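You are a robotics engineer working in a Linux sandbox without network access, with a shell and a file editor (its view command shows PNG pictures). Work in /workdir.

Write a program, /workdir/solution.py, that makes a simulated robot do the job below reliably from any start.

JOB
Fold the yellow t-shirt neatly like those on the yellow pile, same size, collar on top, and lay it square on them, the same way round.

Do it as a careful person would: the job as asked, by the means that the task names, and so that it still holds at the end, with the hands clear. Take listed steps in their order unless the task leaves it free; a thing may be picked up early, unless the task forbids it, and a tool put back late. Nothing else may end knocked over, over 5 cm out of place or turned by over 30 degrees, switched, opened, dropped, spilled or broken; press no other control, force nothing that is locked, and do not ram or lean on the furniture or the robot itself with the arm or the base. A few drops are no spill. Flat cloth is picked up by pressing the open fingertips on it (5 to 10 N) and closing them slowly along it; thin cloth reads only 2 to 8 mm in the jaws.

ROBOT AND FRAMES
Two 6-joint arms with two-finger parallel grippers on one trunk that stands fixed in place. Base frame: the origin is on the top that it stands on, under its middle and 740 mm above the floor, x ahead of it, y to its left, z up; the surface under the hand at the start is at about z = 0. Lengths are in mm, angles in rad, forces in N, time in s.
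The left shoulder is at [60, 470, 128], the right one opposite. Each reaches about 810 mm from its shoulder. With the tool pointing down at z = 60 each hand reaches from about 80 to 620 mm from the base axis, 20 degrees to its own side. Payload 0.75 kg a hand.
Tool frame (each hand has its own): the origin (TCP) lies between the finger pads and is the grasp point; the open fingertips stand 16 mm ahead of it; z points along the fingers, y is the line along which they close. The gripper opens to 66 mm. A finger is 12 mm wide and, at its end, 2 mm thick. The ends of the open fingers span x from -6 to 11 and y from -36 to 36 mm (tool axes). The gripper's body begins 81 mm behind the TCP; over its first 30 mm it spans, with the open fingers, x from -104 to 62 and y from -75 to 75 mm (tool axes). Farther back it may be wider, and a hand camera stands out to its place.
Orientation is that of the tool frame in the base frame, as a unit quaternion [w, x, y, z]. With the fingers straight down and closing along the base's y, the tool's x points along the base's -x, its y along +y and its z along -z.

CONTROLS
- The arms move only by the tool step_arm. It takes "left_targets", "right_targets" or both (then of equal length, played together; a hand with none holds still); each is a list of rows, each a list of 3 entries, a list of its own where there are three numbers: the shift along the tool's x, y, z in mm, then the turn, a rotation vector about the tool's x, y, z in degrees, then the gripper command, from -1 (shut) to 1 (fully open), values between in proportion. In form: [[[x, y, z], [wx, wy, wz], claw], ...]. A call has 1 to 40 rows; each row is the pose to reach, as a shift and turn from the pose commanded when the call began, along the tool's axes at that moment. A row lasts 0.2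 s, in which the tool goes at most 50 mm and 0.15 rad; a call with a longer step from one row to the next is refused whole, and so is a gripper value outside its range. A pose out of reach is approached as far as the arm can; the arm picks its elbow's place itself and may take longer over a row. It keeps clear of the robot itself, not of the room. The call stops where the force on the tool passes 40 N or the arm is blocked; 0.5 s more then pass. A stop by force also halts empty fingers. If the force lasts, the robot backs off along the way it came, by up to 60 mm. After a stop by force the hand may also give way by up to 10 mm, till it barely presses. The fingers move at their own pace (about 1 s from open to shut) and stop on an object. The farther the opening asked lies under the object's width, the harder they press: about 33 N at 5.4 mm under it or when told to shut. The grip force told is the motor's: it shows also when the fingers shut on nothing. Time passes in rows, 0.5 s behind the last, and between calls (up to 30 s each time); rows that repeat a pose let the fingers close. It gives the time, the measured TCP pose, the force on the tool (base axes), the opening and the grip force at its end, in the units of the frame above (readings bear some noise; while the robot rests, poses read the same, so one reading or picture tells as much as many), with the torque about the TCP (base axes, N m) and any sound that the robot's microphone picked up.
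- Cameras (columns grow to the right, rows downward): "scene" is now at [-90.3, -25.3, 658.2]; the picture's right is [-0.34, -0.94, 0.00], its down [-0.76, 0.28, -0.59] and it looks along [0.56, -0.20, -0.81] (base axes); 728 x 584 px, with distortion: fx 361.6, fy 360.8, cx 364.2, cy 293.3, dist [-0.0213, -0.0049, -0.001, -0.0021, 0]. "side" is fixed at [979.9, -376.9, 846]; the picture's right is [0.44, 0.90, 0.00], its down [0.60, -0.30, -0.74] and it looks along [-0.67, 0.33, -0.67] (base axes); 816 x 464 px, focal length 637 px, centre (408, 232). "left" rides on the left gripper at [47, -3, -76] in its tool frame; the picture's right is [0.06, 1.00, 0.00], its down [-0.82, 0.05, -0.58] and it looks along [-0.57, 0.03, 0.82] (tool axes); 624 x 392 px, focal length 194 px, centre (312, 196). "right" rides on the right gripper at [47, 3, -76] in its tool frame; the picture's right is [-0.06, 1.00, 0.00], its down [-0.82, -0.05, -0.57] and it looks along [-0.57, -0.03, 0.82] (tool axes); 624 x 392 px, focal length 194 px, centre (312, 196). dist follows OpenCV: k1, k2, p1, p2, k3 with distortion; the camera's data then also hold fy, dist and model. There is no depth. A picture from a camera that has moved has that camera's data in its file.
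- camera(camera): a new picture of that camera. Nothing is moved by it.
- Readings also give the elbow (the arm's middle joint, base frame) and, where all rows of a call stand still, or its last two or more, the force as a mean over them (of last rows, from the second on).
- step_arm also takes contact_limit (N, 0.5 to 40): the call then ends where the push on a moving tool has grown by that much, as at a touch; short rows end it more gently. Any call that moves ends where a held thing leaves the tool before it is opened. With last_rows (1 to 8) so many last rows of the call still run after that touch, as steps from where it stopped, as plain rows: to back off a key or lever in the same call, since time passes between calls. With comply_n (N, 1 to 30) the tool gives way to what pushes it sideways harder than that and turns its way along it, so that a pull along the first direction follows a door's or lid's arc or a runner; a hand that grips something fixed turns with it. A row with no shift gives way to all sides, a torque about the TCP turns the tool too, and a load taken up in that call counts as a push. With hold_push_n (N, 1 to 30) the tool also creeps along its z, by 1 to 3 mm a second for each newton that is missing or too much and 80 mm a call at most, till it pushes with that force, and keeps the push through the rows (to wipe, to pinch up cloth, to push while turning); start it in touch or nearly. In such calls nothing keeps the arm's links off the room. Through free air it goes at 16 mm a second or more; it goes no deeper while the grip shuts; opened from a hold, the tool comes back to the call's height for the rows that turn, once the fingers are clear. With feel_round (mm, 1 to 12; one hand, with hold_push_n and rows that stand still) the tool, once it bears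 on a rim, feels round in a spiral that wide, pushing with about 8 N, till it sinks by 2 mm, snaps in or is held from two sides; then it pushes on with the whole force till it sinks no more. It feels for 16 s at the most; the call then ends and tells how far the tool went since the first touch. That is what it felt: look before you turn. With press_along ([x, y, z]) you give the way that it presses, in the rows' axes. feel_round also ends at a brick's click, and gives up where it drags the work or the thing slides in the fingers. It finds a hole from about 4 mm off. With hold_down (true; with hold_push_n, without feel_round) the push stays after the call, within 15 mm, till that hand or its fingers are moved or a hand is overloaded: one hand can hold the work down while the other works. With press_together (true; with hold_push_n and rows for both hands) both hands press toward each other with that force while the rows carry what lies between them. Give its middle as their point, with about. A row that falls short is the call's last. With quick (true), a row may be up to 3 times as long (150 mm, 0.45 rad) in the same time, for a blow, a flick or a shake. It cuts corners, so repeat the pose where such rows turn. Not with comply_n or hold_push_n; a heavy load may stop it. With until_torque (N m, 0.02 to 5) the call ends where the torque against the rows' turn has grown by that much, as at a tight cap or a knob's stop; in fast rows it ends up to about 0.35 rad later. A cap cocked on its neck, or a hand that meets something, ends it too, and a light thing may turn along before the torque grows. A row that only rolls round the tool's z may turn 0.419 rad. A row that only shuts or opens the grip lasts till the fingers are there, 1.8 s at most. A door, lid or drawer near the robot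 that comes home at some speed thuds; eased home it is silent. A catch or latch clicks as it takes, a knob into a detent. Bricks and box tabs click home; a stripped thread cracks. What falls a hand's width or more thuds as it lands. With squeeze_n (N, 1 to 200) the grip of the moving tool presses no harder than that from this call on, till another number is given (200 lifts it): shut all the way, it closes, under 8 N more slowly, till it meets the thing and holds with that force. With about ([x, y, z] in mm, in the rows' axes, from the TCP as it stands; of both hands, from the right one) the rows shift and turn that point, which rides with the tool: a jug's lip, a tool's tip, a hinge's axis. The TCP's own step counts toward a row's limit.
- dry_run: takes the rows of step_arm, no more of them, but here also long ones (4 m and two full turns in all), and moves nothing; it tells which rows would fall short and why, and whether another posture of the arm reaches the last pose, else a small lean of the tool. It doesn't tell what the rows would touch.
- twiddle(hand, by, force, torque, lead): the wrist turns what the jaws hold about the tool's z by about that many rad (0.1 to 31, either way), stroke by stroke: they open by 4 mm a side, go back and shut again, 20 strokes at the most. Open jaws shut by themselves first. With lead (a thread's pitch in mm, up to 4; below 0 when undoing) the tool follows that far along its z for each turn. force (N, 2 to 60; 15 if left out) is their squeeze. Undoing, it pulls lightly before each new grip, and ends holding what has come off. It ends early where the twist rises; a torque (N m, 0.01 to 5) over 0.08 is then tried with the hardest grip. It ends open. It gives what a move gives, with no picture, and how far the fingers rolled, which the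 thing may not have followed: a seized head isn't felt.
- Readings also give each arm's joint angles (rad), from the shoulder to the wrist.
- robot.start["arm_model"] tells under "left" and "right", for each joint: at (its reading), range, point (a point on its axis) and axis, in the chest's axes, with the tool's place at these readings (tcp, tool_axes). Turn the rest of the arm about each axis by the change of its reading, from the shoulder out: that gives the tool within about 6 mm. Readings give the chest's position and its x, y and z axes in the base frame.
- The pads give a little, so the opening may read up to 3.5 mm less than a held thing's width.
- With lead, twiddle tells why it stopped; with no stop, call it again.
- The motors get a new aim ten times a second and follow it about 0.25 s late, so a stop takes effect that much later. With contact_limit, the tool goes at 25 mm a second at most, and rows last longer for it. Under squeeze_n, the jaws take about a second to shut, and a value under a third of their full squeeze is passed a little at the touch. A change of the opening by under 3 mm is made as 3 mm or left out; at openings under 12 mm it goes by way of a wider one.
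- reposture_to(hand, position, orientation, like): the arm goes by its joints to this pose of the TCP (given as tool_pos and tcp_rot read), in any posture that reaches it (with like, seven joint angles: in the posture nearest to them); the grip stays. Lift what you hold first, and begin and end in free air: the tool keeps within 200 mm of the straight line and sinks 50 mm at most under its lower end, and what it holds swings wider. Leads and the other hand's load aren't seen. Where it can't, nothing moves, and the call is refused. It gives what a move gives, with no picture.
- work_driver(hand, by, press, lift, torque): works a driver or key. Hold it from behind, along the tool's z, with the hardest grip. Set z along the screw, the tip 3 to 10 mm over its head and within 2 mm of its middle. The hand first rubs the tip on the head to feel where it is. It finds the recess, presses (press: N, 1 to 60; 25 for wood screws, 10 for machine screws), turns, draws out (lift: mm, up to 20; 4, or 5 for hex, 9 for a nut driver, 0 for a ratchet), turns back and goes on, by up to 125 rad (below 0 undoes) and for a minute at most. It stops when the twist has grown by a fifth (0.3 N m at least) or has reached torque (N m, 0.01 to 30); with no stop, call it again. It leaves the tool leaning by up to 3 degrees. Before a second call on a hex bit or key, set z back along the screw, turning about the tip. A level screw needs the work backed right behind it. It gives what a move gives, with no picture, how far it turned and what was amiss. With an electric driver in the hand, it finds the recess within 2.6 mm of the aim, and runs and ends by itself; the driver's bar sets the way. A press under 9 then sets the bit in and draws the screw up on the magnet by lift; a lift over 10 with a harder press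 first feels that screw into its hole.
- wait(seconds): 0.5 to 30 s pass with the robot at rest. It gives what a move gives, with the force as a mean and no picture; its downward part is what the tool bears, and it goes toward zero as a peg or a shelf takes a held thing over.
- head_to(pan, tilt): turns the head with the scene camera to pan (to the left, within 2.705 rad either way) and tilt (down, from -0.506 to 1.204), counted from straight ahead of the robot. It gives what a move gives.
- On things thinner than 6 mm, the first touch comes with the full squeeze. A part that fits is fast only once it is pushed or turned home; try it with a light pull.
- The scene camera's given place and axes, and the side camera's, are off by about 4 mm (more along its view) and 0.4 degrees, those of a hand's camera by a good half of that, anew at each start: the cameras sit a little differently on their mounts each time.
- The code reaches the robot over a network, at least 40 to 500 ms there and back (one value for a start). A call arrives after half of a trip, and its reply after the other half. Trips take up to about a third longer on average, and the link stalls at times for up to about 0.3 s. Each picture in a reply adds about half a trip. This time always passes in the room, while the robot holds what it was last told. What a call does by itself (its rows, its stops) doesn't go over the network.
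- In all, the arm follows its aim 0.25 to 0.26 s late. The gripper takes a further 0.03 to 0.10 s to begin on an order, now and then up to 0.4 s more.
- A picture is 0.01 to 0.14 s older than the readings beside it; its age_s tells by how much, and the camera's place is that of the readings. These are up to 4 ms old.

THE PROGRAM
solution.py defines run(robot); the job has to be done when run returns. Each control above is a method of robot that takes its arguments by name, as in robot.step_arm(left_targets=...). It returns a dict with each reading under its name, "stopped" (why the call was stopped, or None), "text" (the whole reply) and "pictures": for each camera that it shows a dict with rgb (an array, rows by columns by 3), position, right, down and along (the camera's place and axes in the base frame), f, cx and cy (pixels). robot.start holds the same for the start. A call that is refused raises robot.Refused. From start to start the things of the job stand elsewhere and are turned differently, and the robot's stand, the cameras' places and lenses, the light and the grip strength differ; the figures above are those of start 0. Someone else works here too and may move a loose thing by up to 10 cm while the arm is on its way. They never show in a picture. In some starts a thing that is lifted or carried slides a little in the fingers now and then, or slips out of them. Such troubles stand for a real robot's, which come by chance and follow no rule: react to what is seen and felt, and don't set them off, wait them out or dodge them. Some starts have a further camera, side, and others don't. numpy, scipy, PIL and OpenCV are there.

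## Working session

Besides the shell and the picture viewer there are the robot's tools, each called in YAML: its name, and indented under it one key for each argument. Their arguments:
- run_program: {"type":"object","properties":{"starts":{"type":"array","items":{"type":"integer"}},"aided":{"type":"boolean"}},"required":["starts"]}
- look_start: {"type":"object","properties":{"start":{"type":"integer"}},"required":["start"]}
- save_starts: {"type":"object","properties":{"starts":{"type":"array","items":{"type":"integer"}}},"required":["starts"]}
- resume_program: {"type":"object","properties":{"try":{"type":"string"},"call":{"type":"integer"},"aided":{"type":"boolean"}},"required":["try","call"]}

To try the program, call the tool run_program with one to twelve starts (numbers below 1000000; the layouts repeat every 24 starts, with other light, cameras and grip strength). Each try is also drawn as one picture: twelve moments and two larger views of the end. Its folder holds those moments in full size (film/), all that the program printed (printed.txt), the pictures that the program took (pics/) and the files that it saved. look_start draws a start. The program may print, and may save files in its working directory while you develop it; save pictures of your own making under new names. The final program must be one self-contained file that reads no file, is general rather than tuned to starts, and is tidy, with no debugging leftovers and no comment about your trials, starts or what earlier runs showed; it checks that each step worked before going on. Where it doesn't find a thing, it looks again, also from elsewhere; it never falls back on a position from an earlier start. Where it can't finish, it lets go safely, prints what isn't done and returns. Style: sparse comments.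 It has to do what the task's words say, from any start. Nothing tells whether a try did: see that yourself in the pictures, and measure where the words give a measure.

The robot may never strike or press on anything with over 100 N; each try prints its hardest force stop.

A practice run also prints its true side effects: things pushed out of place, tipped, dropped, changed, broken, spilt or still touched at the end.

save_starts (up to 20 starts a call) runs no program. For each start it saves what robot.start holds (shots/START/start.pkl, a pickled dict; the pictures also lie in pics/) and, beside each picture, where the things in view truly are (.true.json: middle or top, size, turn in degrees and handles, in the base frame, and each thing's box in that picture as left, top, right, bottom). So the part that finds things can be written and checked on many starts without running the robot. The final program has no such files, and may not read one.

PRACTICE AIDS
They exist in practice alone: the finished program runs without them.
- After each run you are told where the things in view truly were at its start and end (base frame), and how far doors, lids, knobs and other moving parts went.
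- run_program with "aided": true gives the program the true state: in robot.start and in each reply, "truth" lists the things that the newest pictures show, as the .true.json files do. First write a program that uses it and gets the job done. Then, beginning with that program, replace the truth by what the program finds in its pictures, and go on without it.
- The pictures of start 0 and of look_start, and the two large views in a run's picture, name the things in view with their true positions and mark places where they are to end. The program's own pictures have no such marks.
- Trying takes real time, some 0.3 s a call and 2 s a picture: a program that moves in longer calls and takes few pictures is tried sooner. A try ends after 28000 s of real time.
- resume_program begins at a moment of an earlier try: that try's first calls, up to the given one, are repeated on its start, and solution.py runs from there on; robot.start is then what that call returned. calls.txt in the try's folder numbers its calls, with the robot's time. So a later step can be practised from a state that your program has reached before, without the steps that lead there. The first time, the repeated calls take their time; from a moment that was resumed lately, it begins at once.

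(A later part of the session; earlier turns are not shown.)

```bash
cd /workdir; cat dev/m_task.py
```

```text
HEAD_POSES = [(0.15, 1.0), (0.5, 0.95), (-0.2, 0.95), (0.15, 0.8)]
BASE_RADIUS = 110.0
PILE_SIZE = np.array([229.0, 189.0])
PILE_TOP = 42.0
PRINT_TO_MIDDLE = 44.0
CROSS_FOLD = 210.0
HEM_GRIP = 140.0
SIDE_FOLD = 91.0
BENCH_YAW = 70.0
PINCH_GAP = 54.0
THICKNESS = 24.0
FINGER_LENGTH = 92.0
HAND_CAMERA = np.array([47.0, 0.0, -92.0])

# Hand poses over the flat shirt: along, across, height, yaw, pitch, roll.
SIGHTINGS = [(210, 122, 150, -90, 10, 0), (110, 45, 120, -15, -15, -50), (170, 90, 160, 75, -20, 0)]
# Paths of a side fold: how far the fold line is taken outward, its height, and the hands' tilt.
FIRST_SIDE = [(-75, 135, 5), (-140, 168, 10), (-100, 135, 15), (-55, 100, 20), (-15, 55, 20), (35, 12, 20)]
SECOND_SIDE = [(-90, 137, 5), (-182, 160, 15), (-168, 134, 25), (-130, 100, 30), (-77, 56, 32), (-22, 18, 32)]
# The arc onto the pile: offset and height as shares of the hanging width, and the hand's tilt.
LAYING = [(-1.18, 1.4, 0), (-1.02, 0.94, -5), (-0.57, 0.61, -5), (-0.11, 0.28, 0)]
# The hand's way out from under the laid shirt's left edge: along, across, height, least skew, opening.
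SWEEP = [(0, -75, 31, 25, 44), (-8, -47, 31, 25, 44), (-50, -36, 31, 25, 44), (0, -37, 31, 25, 44),
         (70, -45, 31, 25, 44), (70, -45, 16, 25, 0), (70, -25, 16, 19, 0), (70, -25, 31, 19, 44),
         (105, 43, 31, 25, 44)]
# Shift and turn against the drag of that sweep.
SWEEP_ALLOWANCE = (-7.0, -2.0, 2.7)


class Job:
    def __init__(self, robot):
        self.robot = robot
        self.arms = Arms(robot)
        self.head = self.view = self.pile = self.pile_edge = None
        self.view_error = self.print_offset = self.print_area = self.shortfall = None
        self.camera_shift = np.zeros(3)
        self.laid = False

    def picture(self, head=None):
        if head not in (None, self.head):
            self.robot.head_to(pan=head[0], tilt=head[1])
            self.head = head
        camera = self.robot.camera(camera='scene')['pictures']['scene']
        return {**camera, 'position': camera['position'] + self.camera_shift}

    def find_pile(self, camera):
        for patch in patches(camera, PILE_PRINT):
            if patch.motif is None or not 26000 < patch.area < 56000:
                continue
            if self.pile is None or np.linalg.norm(patch.middle - self.pile.origin) < 140:
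                self.pile = fit_print(camera, PILE_PRINT, patch.motif).moved(PRINT_TO_MIDDLE)
                self.pile_edge = patch.points[:, 1].min()
                log('pile', self.pile, patch.box(self.pile.yaw), self.pile_edge) #D
                return True
        return False

    def look(self, height, thickness):
        """Finds the pile anew and gives the shirt, whose edges lie at height and whose print at thickness."""
        for head in HEAD_POSES:
            self.view = self.picture(head)
            if not self.find_pile(self.view):
                continue
            for patch in patches(self.view, height):
                if np.linalg.norm(patch.middle - self.pile.origin) > 130 and patch.motif is not None:
                    eye = self.view['position']
                    patch.motif += (eye[:2] - patch.motif) * (thickness - height) / (eye[2] - height)
                    return patch
        raise Trouble('the shirt or the pile was not found')

    def park(self, hands=SIDE):
        ways = {}
        for hand in hands:
            tip, rest = self.arms.aim[hand][0], np.array([290, 300 * SIDE[hand], 290])
            ways[hand] = [(at(tip, max(110, tip[2])), None, None), (at((tip + rest) / 2, max(220, tip[2])), None, None),
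                          (rest, facing(), 36)]
        self.arms.move(ways, 200)

    def hover(self, grips, gap, height=22):
        """Brings the hands just over their spots and makes sure that the cloth is still there."""
        self.arms.move({hand: [(at(spot, height + 65), rot, gap), (at(spot, height), rot, gap)]
                        for hand, (spot, rot) in grips.items()}, 180)
        if cloth_moved(self.view, self.picture(), np.mean([spot for spot, _ in grips.values()], axis=0)):
            raise Trouble('the cloth was moved')

    def press(self, grips, force, level=-6.0):
        arms = self.arms
        rest = {hand: arms.push(hand) for hand in grips}
        depth = dict.fromkeys(grips, level)
        todo = list(grips)
        while todo:
            arms.move({hand: [(at(grips[hand][0], depth[hand]), None, None)] for hand in todo}, 50)
            lack = {hand: force + rest[hand] - arms.push(hand) for hand in grips}
            todo = [hand for hand in grips if lack[hand] > 2 and depth[hand] > level - 16]
            for hand in todo:
                depth[hand] -= float(np.clip(1.3 * lack[hand], 3, 10))

    def pinch(self, grips, force, thickness):
        arms = self.arms
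        self.hover(grips, PINCH_GAP)
        self.press(grips, force)
        arms.move({hand: [(None, None, 0)] for hand in grips}, rows=2)
        arms.move({hand: [(at(spot, 40), None, 0)] for hand, (spot, _) in grips.items()}, 120)
        if min(map(arms.opening, grips)) < thickness:
            arms.move({hand: [(at(spot, -4), None, 0), (None, None, PINCH_GAP + 8)]
                       for hand, (spot, _) in grips.items()}, rows=6)
            raise Trouble('the fingers missed some of the cloth')

    def carry(self, grips, stations, speed=120.0, gap=0):
        """Takes the hands through (frame, height, tilt) stations; grips places them in each."""
        ways = {}
        for frame, height, tilt in stations:
            for hand, (spot, rot) in grips(frame, tilt).items():
                ways.setdefault(hand, []).append((at(spot, height), rot, gap))
        self.arms.move(ways, speed)
        if min(map(self.arms.opening, ways)) < 1:
            raise Trouble('the cloth slipped from the fingers')

    def flat_shirt(self):
        patch = self.look(3, 3)
        shirt, match = fit_shirt(patch)
        log('shirt', shirt, match) #D
        if match < 0.6:
            raise Trouble('the shirt does not lie spread out')
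        return shirt, patch

    def calibrate(self):
        """Looks at the flat shirt with both hands, to make the arms and the scene camera agree."""
        self.park()
        shirt, patch = self.flat_shirt()
        distance = edge_distance(patch.cells & yellow_map(self.view, 3))
        sightings = []
        for along, across, height, yaw, pitch, roll in SIGHTINGS:
            self.arms.move({hand: [(at(shirt(along, across * side), height),
                                    facing(shirt.yaw + yaw * side, pitch, roll * side), PINCH_GAP)]
                            for hand, side in SIDE.items()})
            for hand in SIDE:
                seen = locate_hand(self.arms.picture(hand), *self.arms.pose(hand), distance)
                if seen:
                    sightings.append((hand, self.arms.reading(hand), seen))
        self.park()
        if cloth_moved(self.view, self.picture(), patch.middle):
            raise Trouble('the shirt was moved')
        offsets, scene_error = fit_offsets(sightings)
        log('seen', len(sightings), offsets, scene_error) #D
        self.camera_shift -= scene_error
        for hand in SIDE:
            self.arms.correct(hand, offsets[hand])

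    def fold_hem(self):
        """Lifts the shirt by its cross fold, turns it and lays it down with the hem half underneath."""
        def grips(frame, tilt=0.0):
            swing = turn(at(frame.axes[1], 0), -tilt)
            return {hand: (frame(0, HEM_GRIP * side), swing @ facing(frame.yaw - 90 * side, 10))
                    for hand, side in SIDE.items()}

        line = self.flat_shirt()[0].moved(CROSS_FOLD)
        bench = Frame((295, np.clip(self.pile_edge - 285, -200, -70)), BENCH_YAW)
        top = bench.moved(245)
        self.pinch(grips(line), 11, 1.2)
        self.carry(grips, [(Frame((line.origin + top.origin) / 2, line.yaw), 235, 10)])
        self.carry(grips, [(line.toward(top, 0.7), 240, 15), (top, 225, 20)], 150)
        self.carry(grips, [(bench.moved(215), 180, 20), (bench.moved(160), 150, 20), (bench.moved(90), 85, 20)])
        self.carry(grips, [(bench.moved(25), 12, 20)])
        self.carry(grips, [(bench.moved(25), 12, 20)], gap=30)
        self.carry(grips, [(bench, 32, 20), (bench.moved(15), 80, 10)], gap=30)
        self.park()
        if np.percentile(self.measure(0)[1][:, 0], 99.5) > 265:
            raise Trouble('the hem did not go under')

    def measure(self, sides_folded):
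        """The frame at the middle of the cross fold, and the cloth's points in it."""
        patch = self.look(10, 10 + 9 * sides_folded)
        fold = fit_folded(patch, BENCH_YAW)
        log('fold', fold, fold.local(patch.motif), prof(fold, patch, (15, 80, 170))) #D
        return fold, fold.local(patch.points)

    def fold_side(self, side, points):
        """Lifts one side by its fold line and lays it down with the flap and sleeve underneath."""
        def grips(frame, tilt=0.0):
            return {'left': (frame(164), facing(frame.yaw, -18, -side * tilt)),
                    'right': (frame(28), facing(frame.yaw, 22, -side * tilt))}

        def path(*points):
            return [(line.moved(0, side * out), height, tilt) for out, height, tilt in points]

        second = side < 0
        fold, cloth = self.measure(second)
        # The second fold makes up for a first one that came out wide.
        excess = np.clip(cloth[cloth[:, 0] < 40, 1].max() - SIDE_FOLD - 6, 0, 7) if second else 0
        line = fold.moved(0, side * (SIDE_FOLD - excess))
        self.pinch(grips(line), 13, 4.0)
        self.carry(grips, path(*points[:2]))
        for point in points[2:]:
            self.carry(grips, path(point), 100)
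        end, low, tilt = points[-1]
        self.carry(grips, path((end, low + 2, tilt)), gap=28)
        self.carry(grips, path((end + 30, low + 22, 20), (end + 30, 80, 10)), gap=28)
        self.park()
        if np.percentile(side * self.measure(1 + second)[1][:, 1], 99.5) > SIDE_FOLD + 32:
            raise Trouble('a side did not go under')

    def bundle(self):
        patch = self.look(14, THICKNESS)
        box, size = patch.box(fit_print(self.view, THICKNESS, patch.motif).yaw)
        log('bundle', box, size, box.local(patch.motif), prof(box, patch, (-90, 0, 80))) #D
        return box, size, patch

    def slide(self):
        """Slides and turns the folded shirt to where the left hand has room at its left edge."""
        for _ in range(4):
            bundle = self.bundle()[0]
            goal = Frame((315, np.clip(self.pile_edge - 270, -190, -20)), 15)
            if np.linalg.norm(bundle.origin - goal.origin) < 30 and abs(bundle.yaw - goal.yaw) < 10:
                return
            grips = {'right': (bundle.origin, facing(bundle.yaw))}
            self.hover(grips, 62, 35)
            self.press(grips, 9, -1.0)
            level = self.arms.aim['right'][0][2]
            self.arms.move({'right': [(at(goal.origin, level), facing(goal.yaw), None)]}, rows=14)
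            self.park(['right'])
        raise Trouble('the shirt did not slide along')

    def scoop(self, way, depth, far_edge):
        """Slips one finger under the shirt and shuts; way stands at the clamp and heads out through the edge."""
        def lower_finger(out, height):
            return at(way(out), height) + 34 * up, rot, 66

        def glide(out, height):
            arms.move({'left': [lower_finger(out, height)]}, 35)
            return (arms.tip('left') - 34 * up)[2]

        arms = self.arms
        rot = facing(way.yaw - 90, 0, -60)
        up = rot[:, 1] * np.sign(rot[2, 1])
        hold = {'right': (far_edge(0, 30), facing(far_edge.yaw + 90, 25))}
        arms.move({'left': [lower_finger(depth + 25, 110), lower_finger(depth + 22, 14)]}, 180)
        self.hover(hold, 62, 35)
        self.press(hold, 4, 2.0)
        rest = arms.push('left')
        for level in range(-3, -24, -4):
            table = glide(depth + 22, level)
            if table > level + 7 or arms.push('left') > rest + 9:
                break
        log('table', table) #D

        # The fingertip has to stay on the table until it is under the edge, but jams if it bears hard.
        level = table - 4
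        for out in range(14, -20, -8):
            try:
                lift = glide(depth + out, level) - table
                level += 2 if arms.force('left') > 24 else -np.clip(lift - 0.3, 0, 3)
            except Trouble:
                level += 3
        glide(-4, level + 2)
        arms.move({'left': [(at(way.origin, table + 13), rot, 0)]}, 50, rows=6)
        self.park(['right'])
        if arms.opening('left') < 4.5:
            arms.move({'left': [lower_finger(0, table - 2), lower_finger(depth + 25, table - 2)]}, 60, rows=6)
            raise Trouble('the fingers missed the folded shirt')
        return table

    def stack(self):
        self.slide()
        patch, pile_print = self.from_above(PILE_PRINT)
        seen, self.print_area = pile_print.moved(PRINT_TO_MIDDLE), patch.motif_area
        self.park(['left'])
        bundle, size, cloth = self.bundle()
        self.view_error = (*self.pile.local(seen.origin), seen.yaw - self.pile.yaw)
        self.print_offset = bundle.local(cloth.motif)
        self.shortfall = (patch.box(seen.yaw)[1] - size).max()
        log('above', np.array(self.view_error)) #D
        if np.linalg.norm(seen.origin - self.pile.origin) > 25:
            raise Trouble('the pile was moved')
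        skew = np.clip(self.pile.yaw + 5, 25, 36)
        # The fingers go in far enough to catch the right sleeve as well.
        depth = min(max(72, size[1] / 2 - 15) / unit(skew)[0], FINGER_LENGTH)
        inward = depth * unit(skew)
        table = self.scoop(bundle.moved(14 - inward[1] / 2, size[1] / 2 - inward[0], 90 - skew), depth,
                           bundle.moved(0, -size[1] / 2))
        pushed = fit_pushed(cloth, bundle, yellow_map(self.picture(), 14))
        log('pushed', bundle.local(pushed.origin), round(pushed.yaw - bundle.yaw, 1)); self.arms.picture('left') #D
        self.lay(bundle, size[1], skew, np.clip(table, -3, 15))

    def lay(self, bundle, width, skew, table):
        """Hangs the shirt from its left side and lays it across the pile, right edge first."""
        def grips(frame, tilt):
            return {'left': (frame.origin, facing(frame.yaw, -skew, -tilt))}

        def arc(end, level):
            return [(end.moved(0, across * drop), level + height * drop, tilt)
                    for across, height, tilt in LAYING] + [(end, level + 16, 65)]

        def approach():
            end = self.place().moved(*SWEEP_ALLOWANCE).moved(*clamp)
            self.carry(grips, arc(end, top)[:1], 130)
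            return end

        start = Frame(self.arms.tip('left')[:2], bundle.yaw)
        clamp = bundle.local(start.origin)
        log('clamp', clamp) #D
        drop, top = clamp[1] + width / 2, table + PILE_TOP
        self.carry(grips, [(start.moved(0, -30), 55, 40), (start.moved(0, -75), top + 1.4 * drop, 5)], 100)
        if area_near(yellow_map(self.picture(), 2), start(-20, -32), 45) > 600:
            log('hangs') #D
            end = start.moved(0, -35)
            self.carry(grips, arc(end, table + 14)[1:], 100)
            self.smooth(end.moved(0, width - drop), table + 14)
            raise Trouble('the far sleeve hung loose')
        end = approach()
        if pile_moved(self.view, self.picture(), self.pile):
            log('MOVED') #D
            self.carry(grips, [(Frame((330, self.pile.origin[1] - 320), start.yaw), top + 1.4 * drop, 0)], 130)
            if not any(self.find_pile(self.picture(head)) for head in HEAD_POSES):
                raise Trouble('the pile was not found')
            end = approach()
        self.laid = True
        self.carry(grips, arc(end, top)[1:], 100)
        self.smooth(end.moved(0, width - drop), top)

    def smooth(self, edge, top):
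        """Pushes out the left corners, which land curled under, draws the far one taut and leaves past it."""
        def swing(spot, skew):
            base = shoulder('left')[:2] - spot
            past_base = (heading(base) - np.degrees(np.arcsin(min(1, 185 / np.linalg.norm(base)))) + 90) % 360 - 90
            return max(0, edge.yaw + 90 - skew - past_base)

        for along, across, height, skew, gap in SWEEP:
            while along < 0 and swing(edge(along, across), skew) > 25:
                along += 4
            spot = edge(along, across)
            rot = facing(edge.yaw - swing(spot, skew), -skew, -63)
            with contextlib.suppress(Trouble):
                self.arms.move({'left': [(at(spot, top + height), rot, gap)]}, 70, rows=4)
        self.arms.move({'left': [(at(edge(100, 35), 170), facing(edge.yaw, -15, -35), None)]})

    def square(self):
        """Measures how the shirt lies on the pile and, if need be, eases it over with a light press."""
        for last in (False, False, True):
            patch, motif = self.from_above(PILE_TOP + 13)
            goal = self.place().moved(*self.view_error)
            outline, size = patch.box(goal.yaw)
            shirt = motif.moved(*-self.print_offset).toward(outline, 0.5)
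            shift, spin = goal.origin - shirt.origin, goal.yaw - shirt.yaw
            error = np.abs(goal.local(shirt.origin)).max() + 100 * abs(np.radians(spin))
            corner = min(patch.edge - shoulder('left')[:2], key=np.linalg.norm)
            touches = np.linalg.norm(corner) < BASE_RADIUS + 4
            log('RESULT', goal.local(shirt.origin), round(-spin, 1), round(error), size, round(np.linalg.norm(corner))) #D
            if last or (error < 11 and not touches):
                break
            if touches:
                away = corner / np.linalg.norm(corner)
                shift += away * max(0, 8 - shift @ away)
            spot, rot = self.pile(-10), facing(self.pile.yaw)
            self.arms.move({'left': [(at(spot, PILE_TOP + 50), rot, 62)]})
            self.press({'left': (spot, rot)}, 6, PILE_TOP + 11)
            tip = at(spot + 1.4 * shift, self.arms.aim['left'][0][2])
            self.arms.move({'left': [(tip, facing(self.pile.yaw + 1.4 * spin), None)]}, 30, rows=4)
            self.park(['left'])
        self.park(['left'])
        if error > 25 or (size > PILE_SIZE + 25).any():
            raise Trouble(f'the shirt covers {size[0]:.0f} by {size[1]:.0f} mm and lies up to {error:.0f} mm off')
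        if self.shortfall > 25:
            raise Trouble(f'the shirt is folded {self.shortfall:.0f} mm too small')
        if patch.motif_area < 0.85 * self.print_area:
            raise Trouble('the shirt lies creased')
        edge = outline.local(patch.edge)
        if (np.abs(edge[edge[:, 0] < size[0] / 2]) - size / 2).max() > 15:
            raise Trouble('a part of the shirt sticks out')

    def place(self):
        """Where the shirt is to lie: on the pile, with its corner clear of the left arm's base."""
        base = self.pile.local(shoulder('left')[:2])
        away = np.clip(base, 6 - PILE_SIZE / 2, PILE_SIZE / 2 - 6) - base
        gap = np.linalg.norm(away)
        return self.pile.moved(*away / gap * np.clip(BASE_RADIUS + 12 - gap, 0, 9))

    def from_above(self, height):
        """The pile's outline and topmost print from the hand camera, where thickness does not shift them."""
        rot = facing(self.pile.yaw, -14)
        for eye in (360, 320):
            tip = at(self.pile(-30), eye) - rot @ HAND_CAMERA
            self.arms.move({'left': [(tip + [20, 20, 40], rot, 66), (tip, rot, 66)]})
            camera = self.arms.picture('left')
            for patch in patches(camera, height):
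                if patch.motif is not None and np.linalg.norm(patch.motif - self.pile.origin) < 130:
                    return patch, fit_print(camera, height, patch.motif)
        raise Trouble('no print shows on the pile')

    def let_go(self):
        arms = self.arms
        held = {hand: tip for hand, (tip, _, gap) in arms.aim.items() if gap == 0 and arms.opening(hand) > 1}
        if held:
            arms.move({hand: [(at(tip, min(tip[2], PILE_TOP + 25)), None, 0), (None, None, 50)]
                       for hand, tip in held.items()}, 80, rows=6)
        self.park()

    def attempt(self, step, tries):
        for left in reversed(range(tries)):
            try:
                return step()
            except Trouble:
                with contextlib.suppress(Trouble):
                    self.let_go()
                if not left or self.laid:
                    raise

    def work(self):
        steps = [('finding the shirt', self.calibrate, 3),
                 ('folding the hem under', self.fold_hem, 3),
                 ('folding the left side', lambda: self.fold_side(1, FIRST_SIDE), 3),
                 ('folding the right side', lambda: self.fold_side(-1, SECOND_SIDE), 3),
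                 ('laying the shirt on the pile', self.stack, 3),
                 ('squaring the shirt with the pile', self.square, 1)]
        for index, (_, step, tries) in enumerate(steps):
            try:
                self.attempt(step, tries)
            except Trouble as trouble:
                print(f'Stopped: {trouble}. Not done: {", ".join(name for name, _, _ in steps[index:])}.')
                return
        print('The shirt lies folded on the pile.')


def run(robot):
    Job(robot).work()
```

```bash
cd /workdir; cat dev/m_motion.py dev/m_vision.py
```

```text
"""Folds the yellow t-shirt like those on the yellow pile and lays it square on them."""
import contextlib
import re

import cv2
import numpy as np
from scipy import ndimage, optimize
from scipy.spatial.transform import Rotation

SIDE = {'left': 1, 'right': -1}
DOWN = np.diag([-1.0, 1.0, -1.0])
TIP = 16.0
UPPER_ARM, FOREARM, HAND = 305.94, 300.0, 216.0
REACH, WRIST_BEND = 570.0, 119.0


class Trouble(Exception):
    """A step did not work."""


def unit(degrees):
    return np.array([np.cos(np.radians(degrees)), np.sin(np.radians(degrees))])


def heading(vector):
    return float(np.degrees(np.arctan2(vector[1], vector[0])))


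def at(xy, z):
    return np.array([xy[0], xy[1], z], float)


def turn(axis, degrees):
    return Rotation.from_rotvec(np.asarray(axis) / np.linalg.norm(axis) * degrees, degrees=True).as_matrix()


def facing(yaw=0.0, pitch=0.0, roll=0.0):
    """Fingers down, then tips swung ahead by pitch and left by roll, all turned by yaw."""
    return Rotation.from_euler('ZXY', [yaw, roll, -pitch], degrees=True).as_matrix() @ DOWN


def shoulder(hand):
    return np.array([60.0, 470.0 * SIDE[hand], 128.0])


def wrist(hand, tip, rot):
    return tip - HAND * rot[:, 2] - shoulder(hand)


def arm_angles(arm):
    """Waist, shoulder and elbow angles for a wrist at this offset from the shoulder."""
    elbow = np.arccos(np.clip((arm @ arm - UPPER_ARM ** 2 - FOREARM ** 2) / (2 * UPPER_ARM * FOREARM), -1, 1))
    inner = np.arctan2(FOREARM * np.sin(elbow), UPPER_ARM + FOREARM * np.cos(elbow))
    return np.array([np.arctan2(arm[1], arm[0]), np.arctan2(np.hypot(*arm[:2]), arm[2]) - inner, elbow])


def forearm(angles):
    upper = Rotation.from_euler('ZY', angles[:2]).as_matrix()
    lower = Rotation.from_euler('ZY', [angles[0], angles[1] + angles[2]]).as_matrix()
    return UPPER_ARM * upper[:, 2] + FOREARM * lower[:, 2], lower


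def bent(hand, tip, rot, degrees):
    """The pose after the six joints have turned further by so much."""
    angles = arm_angles(wrist(hand, tip, rot))
    angles = np.r_[angles, Rotation.from_matrix(forearm(angles)[1].T @ rot).as_euler('ZYZ')] + np.radians(degrees)
    arm, lower = forearm(angles[:3])
    rot = lower @ Rotation.from_euler('ZYZ', angles[3:]).as_matrix()
    return shoulder(hand) + arm + HAND * rot[:, 2], rot


def leaned(hand, tip, rot):
    """The orientation nearest to rot in which arm and wrist reach tip."""
    for _ in range(60):
        arm = wrist(hand, tip, rot)
        along = forearm(arm_angles(arm))[1][:, 2]
        over = np.linalg.norm(arm) - REACH
        if over > 0:
            rot = turn(np.cross(rot[:, 2], arm), min(1.2, 0.3 * over + 0.03)) @ rot
        elif along @ rot[:, 2] < np.cos(np.radians(WRIST_BEND)):
            rot = turn(np.cross(rot[:, 2], along), 0.5) @ rot
        else:
            break
    return rot


class Arms:
    """Moves the fingertips through base-frame waypoints (tip, orientation, opening)."""

    def __init__(self, robot):
        self.robot = robot
        self.reply = robot.start
        self.aim, self.sent, self.sense = {}, {}, {}
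        self.offsets = {hand: np.zeros(6) for hand in SIDE}
        for hand in SIDE:
            self.adopt(hand, self.opening(hand))

    def adopt(self, hand, opening):
        self.sent[hand] = self.reading(hand)
        self.aim[hand] = (*self.pose(hand), opening)
        self.sense[hand] = np.zeros(3)

    def correct(self, hand, offsets):
        self.aim[hand] = (*bent(hand, *self.aim[hand][:2], offsets - self.offsets[hand]), self.aim[hand][2])
        self.offsets[hand] = offsets

    def reading(self, hand):
        rot = Rotation.from_quat(np.roll(self.reply[hand + '_tcp_rot'], -1)).as_matrix()
        return np.array(self.reply[hand + '_tool_pos']) + TIP * rot[:, 2], rot

    def pose(self, hand):
        return bent(hand, *self.reading(hand), self.offsets[hand])

    def tip(self, hand):
        return self.pose(hand)[0]

    def push(self, hand):
        return self.reply[hand + '_contact_force'][2]

    def force(self, hand):
        return np.linalg.norm(self.reply[hand + '_contact_force'])

    def opening(self, hand):
        return self.reply[hand + '_opening']

    def picture(self, hand):
        camera = self.robot.camera(camera=hand)['pictures'][hand]
        (read_tip, read_rot), (tip, rot) = self.reading(hand), self.pose(hand)
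        change = rot @ read_rot.T
        return {**camera, 'position': tip + change @ (camera['position'] - read_tip),
                **{axis: change @ camera[axis] for axis in ('right', 'down', 'along')}}

    def lead(self, hand, tip, rot):
        """The pose to command so that the soft joints, which trail their motion, come to this one."""
        arm = wrist(hand, tip, rot)
        angles = arm_angles(arm)
        change = angles - arm_angles(wrist(hand, *self.aim[hand][:2]))
        sense = self.sense[hand] = np.clip(self.sense[hand] + np.clip(change / 0.012, -1, 1), -1, 1)
        load = (np.hypot(*arm[:2]) / 550) ** 2
        ahead = sense * [0.2, 0.45 + 0.7 * load, 0.45] - [0, 0.15 + 0.7 * load, 0]
        return bent(hand, tip, rot, np.r_[ahead, 0, 0, 0] - self.offsets[hand])

    def sample(self, ways, speed, rows):
        path, legs = {hand: [] for hand in ways}, []
        here = {hand: self.aim[hand] for hand in ways}
        for leg, points in enumerate(zip(*ways.values())):
            there = {hand: [old if new is None else new for old, new in zip(here[hand], point)]
                     for hand, point in zip(ways, points)}
            spin = {hand: Rotation.from_matrix(here[hand][1].T @ there[hand][1]).as_rotvec() for hand in ways}
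            count = max(rows, *(int(np.ceil(max(np.linalg.norm(there[hand][0] - here[hand][0]) / (0.2 * speed),
                                                np.linalg.norm(spin[hand]) / 0.125))) for hand in ways))
            for hand in ways:
                (tip0, rot0, gap0), (tip1, _, gap1) = here[hand], there[hand]
                for part in np.arange(1, count + 1) / count:
                    tip = tip0 + part * (tip1 - tip0)
                    rot = rot0 @ Rotation.from_rotvec(part * spin[hand]).as_matrix()
                    path[hand].append((tip, leaned(hand, tip, rot), gap0 + part * (gap1 - gap0)))
            here = there
            legs += [leg] * count
        return path, legs

    def move(self, ways, speed=150.0, rows=1, resume=True):
        """None in a waypoint keeps that entry; each leg takes at least so many rows."""
        path, legs = self.sample(ways, speed, rows)
        for first in range(0, len(legs), 40):
            why = self.play({hand: [self.row(hand, aim, start) for aim in path[hand][first:first + 40]]
                             for hand, start in list(self.sent.items()) if hand in ways})
            if not why:
                continue
            for hand in SIDE if self.reply['stopped'] else ways:
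                self.adopt(hand, self.aim[hand][2])
            # Joint friction reads as force, so a stop in free air gets one slower try.
            row = re.search(r'row (\d+).*force', why)
            if not (resume and row and all(self.tip(hand)[2] > 45 for hand in ways)):
                raise Trouble(f'a move ended early ({why})')
            leg = legs[min(first + int(row[1]), len(legs)) - 1]
            return self.move({hand: way[leg:] for hand, way in ways.items()}, speed / 3, rows, False)

    def row(self, hand, aim, start):
        tip0, rot0 = start
        tip, rot = self.sent[hand] = self.lead(hand, *aim[:2])
        self.aim[hand] = aim
        return [(rot0.T @ (tip - tip0 - TIP * (rot - rot0)[:, 2])).tolist(),
                Rotation.from_matrix(rot0.T @ rot).as_rotvec(degrees=True).tolist(),
                float(np.clip(aim[2] / 33 - 1, -1, 1))]

    def play(self, targets):
        """Runs the rows and tells why they ended early, if they did."""
        steps = np.concatenate([np.diff([[[0] * 3] * 2] + [row[:2] for row in rows], axis=0)
                                for rows in targets.values()])
        options = {'quick': True} if (np.linalg.norm(steps, axis=2) > [49.5, 8.5]).any() else {}
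        try:
            self.reply = self.robot.step_arm(**{hand + '_targets': rows for hand, rows in targets.items()}, **options)
        except self.robot.Refused as refusal:
            return str(refusal)
        return self.reply['stopped'] or next((key for key in self.reply if 'out of reach' in key), None)


CELL = 2.0
DOTS_SLANT = 2.3
PILE_PRINT = 39.0
LOOSEST = np.array([30.0, 30.0, 25.0, 12.0, 12.0, 12.0])
GRID = np.stack(np.meshgrid(np.arange(-40, 760, CELL), np.arange(-900, 900, CELL), indexing='ij'), -1)

# Half the outline of a flat t-shirt: distance from the hem, distance from the middle line.
HALF_OUTLINE = np.array([[0, 0], [0, 165], [264, 166], [252, 204], [342, 257], [391, 171], [424, 95], [434, 68],
                         [447, 55], [435, 30], [432, 0]], float)


class Frame:
    """A place and a heading on the table."""

    def __init__(self, origin, yaw):
        self.origin, self.yaw = np.array(origin, float), float(yaw)
        self.axes = np.array([unit(yaw), unit(yaw + 90)])

    def __call__(self, along, across=0.0):
        return self.origin + np.array([along, across]) @ self.axes

    def local(self, points):
        return (points - self.origin) @ self.axes.T

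    def moved(self, along, across=0.0, spin=0.0):
        return Frame(self(along, across), self.yaw + spin)

    def toward(self, other, part):
        return Frame(self.origin + part * (other.origin - self.origin), self.yaw + part * (other.yaw - self.yaw))


def project(camera, points):
    rays = points - np.asarray(camera['position'])
    depth = np.maximum(rays @ np.asarray(camera['along']), 1.0)
    x, y = rays @ np.asarray(camera['right']) / depth, rays @ np.asarray(camera['down']) / depth
    k1, k2, p1, p2, k3 = camera.get('dist', np.zeros(5))
    r = np.minimum(x * x + y * y, 3.0)
    gain = 1 + k1 * r + k2 * r ** 2 + k3 * r ** 3
    x, y = x * gain + 2 * p1 * x * y + p2 * (r + 2 * x * x), y * gain + p1 * (r + 2 * y * y) + 2 * p2 * x * y
    return np.stack([camera['cx'] + camera['f'] * x, camera['cy'] + camera.get('fy', camera['f']) * y], -1) - 0.5


def top_view(camera, height):
    """Red, green and blue of the grid's cells, laid at this height."""
    pixels = project(camera, np.dstack([GRID, np.full(GRID.shape[:2], height)])).astype(np.float32)
    smooth = cv2.GaussianBlur(np.asarray(camera['rgb'], np.float32), (0, 0), 0.6)
    return cv2.split(cv2.remap(smooth, pixels, None, cv2.INTER_LINEAR))


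def is_yellow(red, green, blue):
    return ndimage.binary_opening(np.minimum(red, green) - blue > 0.32 * (red + 8))


def yellow_map(camera, height):
    return is_yellow(*top_view(camera, height))


def edge_distance(cells):
    """A function that tells how far points lie outside these cells."""
    outside = ndimage.distance_transform_edt(~cells) - ndimage.distance_transform_edt(cells) + cells - 0.5
    return lambda points: CELL * ndimage.map_coordinates(outside, ((points - GRID[0, 0]) / CELL).T, order=1,
                                                         mode='nearest')


class Patch:
    """One piece of yellow cloth as seen from above."""

    def __init__(self, cells):
        self.cells = ndimage.binary_fill_holes(cells)
        self.points = GRID[self.cells]
        self.area = len(self.points) * CELL ** 2
        self.middle = self.points.mean(0)
        self.edge = GRID[self.cells & ~ndimage.binary_erosion(self.cells)]
        holes, count = ndimage.label(ndimage.binary_fill_holes(self.cells & ~cells))
        motif = max((GRID[holes == k + 1] for k in range(count)), key=len, default=[])
        self.motif_area = len(motif) * CELL ** 2
        self.motif = motif.mean(0) if self.motif_area > 3000 else None

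    def box(self, yaw, spread=25):
        """The tightest rectangle turned about like yaw: its centred frame and its length and width."""
        best = None
        for angle in yaw + np.arange(-spread, spread + 0.1, 0.5):
            frame = Frame(self.middle, angle)
            low, high = np.percentile(frame.local(self.points[::3]), [2, 98], axis=0)
            if best is None or np.prod(high - low) < best[0]:
                best = np.prod(high - low), Frame(frame(*(low + high) / 2), angle), (high - low) / 0.96
        return best[1:]


def patches(camera, height):
    """The yellow pieces in view, largest first; pieces that touch are parted at their neck."""
    cells = yellow_map(camera, height)
    parts, count = ndimage.label(ndimage.binary_fill_holes(cells))
    found = []
    for k in np.flatnonzero(np.bincount(parts.ravel())[1:] * CELL ** 2 > 15000) + 1:
        depth = ndimage.distance_transform_edt(parts == k) * CELL
        cores, count = ndimage.label(depth > 65)
        if count > 1:
            owner = cores[tuple(ndimage.distance_transform_edt(cores == 0, return_indices=True)[1])]
            found += [Patch(cells & (parts == k) & (owner == j + 1)) for j in range(count)]
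        else:
            found.append(Patch(cells & (parts == k)))
    return sorted(found, key=lambda patch: -patch.area)


def outline_points():
    half = np.concatenate([np.linspace(a, b, int(np.linalg.norm(b - a) / 8) + 1, endpoint=False)
                           for a, b in zip(HALF_OUTLINE, HALF_OUTLINE[1:])])
    return np.vstack([half, half * [1, -1]])


def fit_outline(model, cells, guesses):
    """The frame that lays the model's points on the cells' edge, and the share of them that match."""
    def misfit(pose):
        return distance(pose[:2] + model @ Frame(pose[:2], pose[2]).axes)

    distance = edge_distance(cells)
    fits = [optimize.least_squares(misfit, [*guess.origin, guess.yaw], loss='soft_l1', f_scale=3.0,
                                   x_scale=[4, 4, 1], max_nfev=40) for guess in guesses]
    best = min(fits, key=lambda fit: fit.cost)
    return Frame(best.x[:2], (best.x[2] + 180) % 360 - 180), float(np.mean(np.abs(best.fun) < 10))


def fit_shirt(patch):
    """The frame at the middle of the hem, and the share of the outline that matches a flat shirt."""
    return fit_outline(outline_points(), patch.cells, [Frame(patch.middle, yaw).moved(-230) for yaw in (-30, 0, 30)])


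def fit_pushed(patch, frame, cells):
    """Where the patch's frame has gone, from the edges that a hand at its left side leaves in view."""
    edge = frame.local(patch.edge)
    inside = ndimage.binary_erosion(patch.cells, iterations=10)
    return fit_outline(edge[edge[:, 1] < -0.4 * edge[:, 0]], ndimage.binary_fill_holes(cells | inside), [frame])[0]


def fit_folded(patch, yaw):
    """The frame at the middle of the cross fold, from that fold's edge and the print on the chest."""
    box, _ = patch.box(yaw)
    frame = Frame(patch.motif, box.yaw if abs(box.yaw - yaw) < 15 else yaw)
    for _ in range(2):
        edge = frame.local(patch.edge)
        edge = edge[(edge[:, 0] < -40) & (edge[:, 1] > max(-140, edge[:, 1].min() + 35))
                    & (edge[:, 1] < min(140, edge[:, 1].max() - 35))]
        if len(edge) < 30:
            raise Trouble('the cross fold does not show')
        slope, offset = np.polyfit(edge[:, 1], edge[:, 0], 1)
        frame = frame.moved(0, 0, -np.degrees(np.arctan(slope)))
    return frame.moved(offset)


def fit_print(camera, height, middle):
    """The frame of the print on the chest; its red and blue dots lie across the shirt."""
    near = np.linalg.norm(GRID - middle, axis=2) < 46
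    red, green, blue = (channel[near] + 8 for channel in top_view(camera, height))
    dots = []
    for score in (red + 0.5 * blue - 1.5 * green) / red, (blue - np.maximum(red, green)) / blue:
        close = np.linalg.norm(GRID[near] - GRID[near][score.argmax()], axis=1) < 14
        dots.append(np.average(GRID[near][close], 0, np.maximum(score[close] - 0.5 * score.max(), 1e-9)))
    return Frame(middle, heading((dots[0] - dots[1]) @ [[0, -1], [1, 0]]) - DOTS_SLANT)


def edge_rays(camera):
    """Lines of sight from a hand camera to the cloth's edges, but for those against fingers and arms."""
    red, green, blue = cv2.split(cv2.GaussianBlur(np.asarray(camera['rgb'], np.float32), (0, 0), 0.8))
    cloth = is_yellow(red, green, blue)
    bright = ndimage.minimum_filter(red, 7) > 0.55 * ndimage.maximum_filter(red, 7)
    rows, columns = np.nonzero(cloth & ~ndimage.binary_erosion(cloth, border_value=1) & bright)
    x, y = (columns + 0.5 - camera['cx']) / camera['f'], (rows + 0.5 - camera['cy']) / camera['f']
    rays = np.outer(x, camera['right']) + np.outer(y, camera['down']) + camera['along']
    rays /= np.linalg.norm(rays, axis=1, keepdims=True)
    return rays[((np.abs(x) < 0.24 + 0.3 * y) | (y < 0.15 * np.abs(x) - 0.3)) & (rays[:, 2] < -0.4)]


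def locate_hand(camera, tip, rot, distance):
    """The pose in which the hand's camera sees the flat shirt's edges where the scene camera does."""
    def misfit(error):
        change = Rotation.from_rotvec(error[3:], degrees=True)
        eye, lines = tip + error[:3] + change.apply(camera['position'] - tip), change.apply(rays)
        spots = eye[:2] + lines[:, :2] * (3 - eye[2]) / np.minimum(lines[:, 2:], -0.05)
        return (distance(spots) - 0.5) * -rays[:, 2]

    rays, error = edge_rays(camera), np.zeros(6)
    if len(rays) < 250:
        return None
    rays = rays[np.abs(misfit(error)) < 45]
    for scale in (12, 4, 1.5):
        error = optimize.least_squares(lambda guess: np.r_[misfit(guess), 0.3 * guess], error, loss='cauchy',
                                       f_scale=scale, bounds=(-LOOSEST, LOOSEST), max_nfev=30).x
    if np.sum(np.abs(misfit(error)) < 2.5) < max(250, 0.7 * len(rays)):
        return None
    return tip + error[:3], Rotation.from_rotvec(error[3:], degrees=True).as_matrix() @ rot


def fit_offsets(sightings):
    """Joint offsets and the scene camera's error that turn each (hand, read pose) into its seen pose."""
    def split(values):
        return dict(zip(SIDE, values[2:].reshape(2, 9) * ([1.5] * 3 + [3.0] * 6))), at(6 * values[:2], 0)

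    def misfit(values):
        arms, scene = split(values)
        errors = [values]
        for hand, read, (seen_tip, seen_rot) in sightings:
            tip, rot = bent(hand, *read, arms[hand][:6])
            errors += [(tip + rot @ arms[hand][6:] + scene - seen_tip) / 2, (tip - read[0]) / 12,
                       Rotation.from_matrix(rot.T @ seen_rot).as_rotvec(degrees=True) / 0.5]
        return np.concatenate(errors)

    arms, scene = split(optimize.least_squares(misfit, np.zeros(20), loss='soft_l1', f_scale=1.5).x)
    return {hand: values[:6] for hand, values in arms.items()}, scene


def area_near(cells, place, radius):
    return np.sum(np.linalg.norm(GRID[cells] - place, axis=1) < radius) * CELL ** 2


def cloth_moved(before, now, near):
    """Whether yellow shows round this place where there was none; arms can only hide it."""
    known = ndimage.binary_dilation(ndimage.binary_fill_holes(yellow_map(before, 10)), iterations=3)
    return area_near(yellow_map(now, 10) & ~known, near, 330) > 700


def pile_moved(before, now, pile):
    """Whether the pile's near left corner, which a shirt hanging at its right leaves in view, has changed."""
    changed = ndimage.binary_opening(yellow_map(before, PILE_PRINT) ^ yellow_map(now, PILE_PRINT))
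    return area_near(changed, pile(-95, 62), 55) > 600
```

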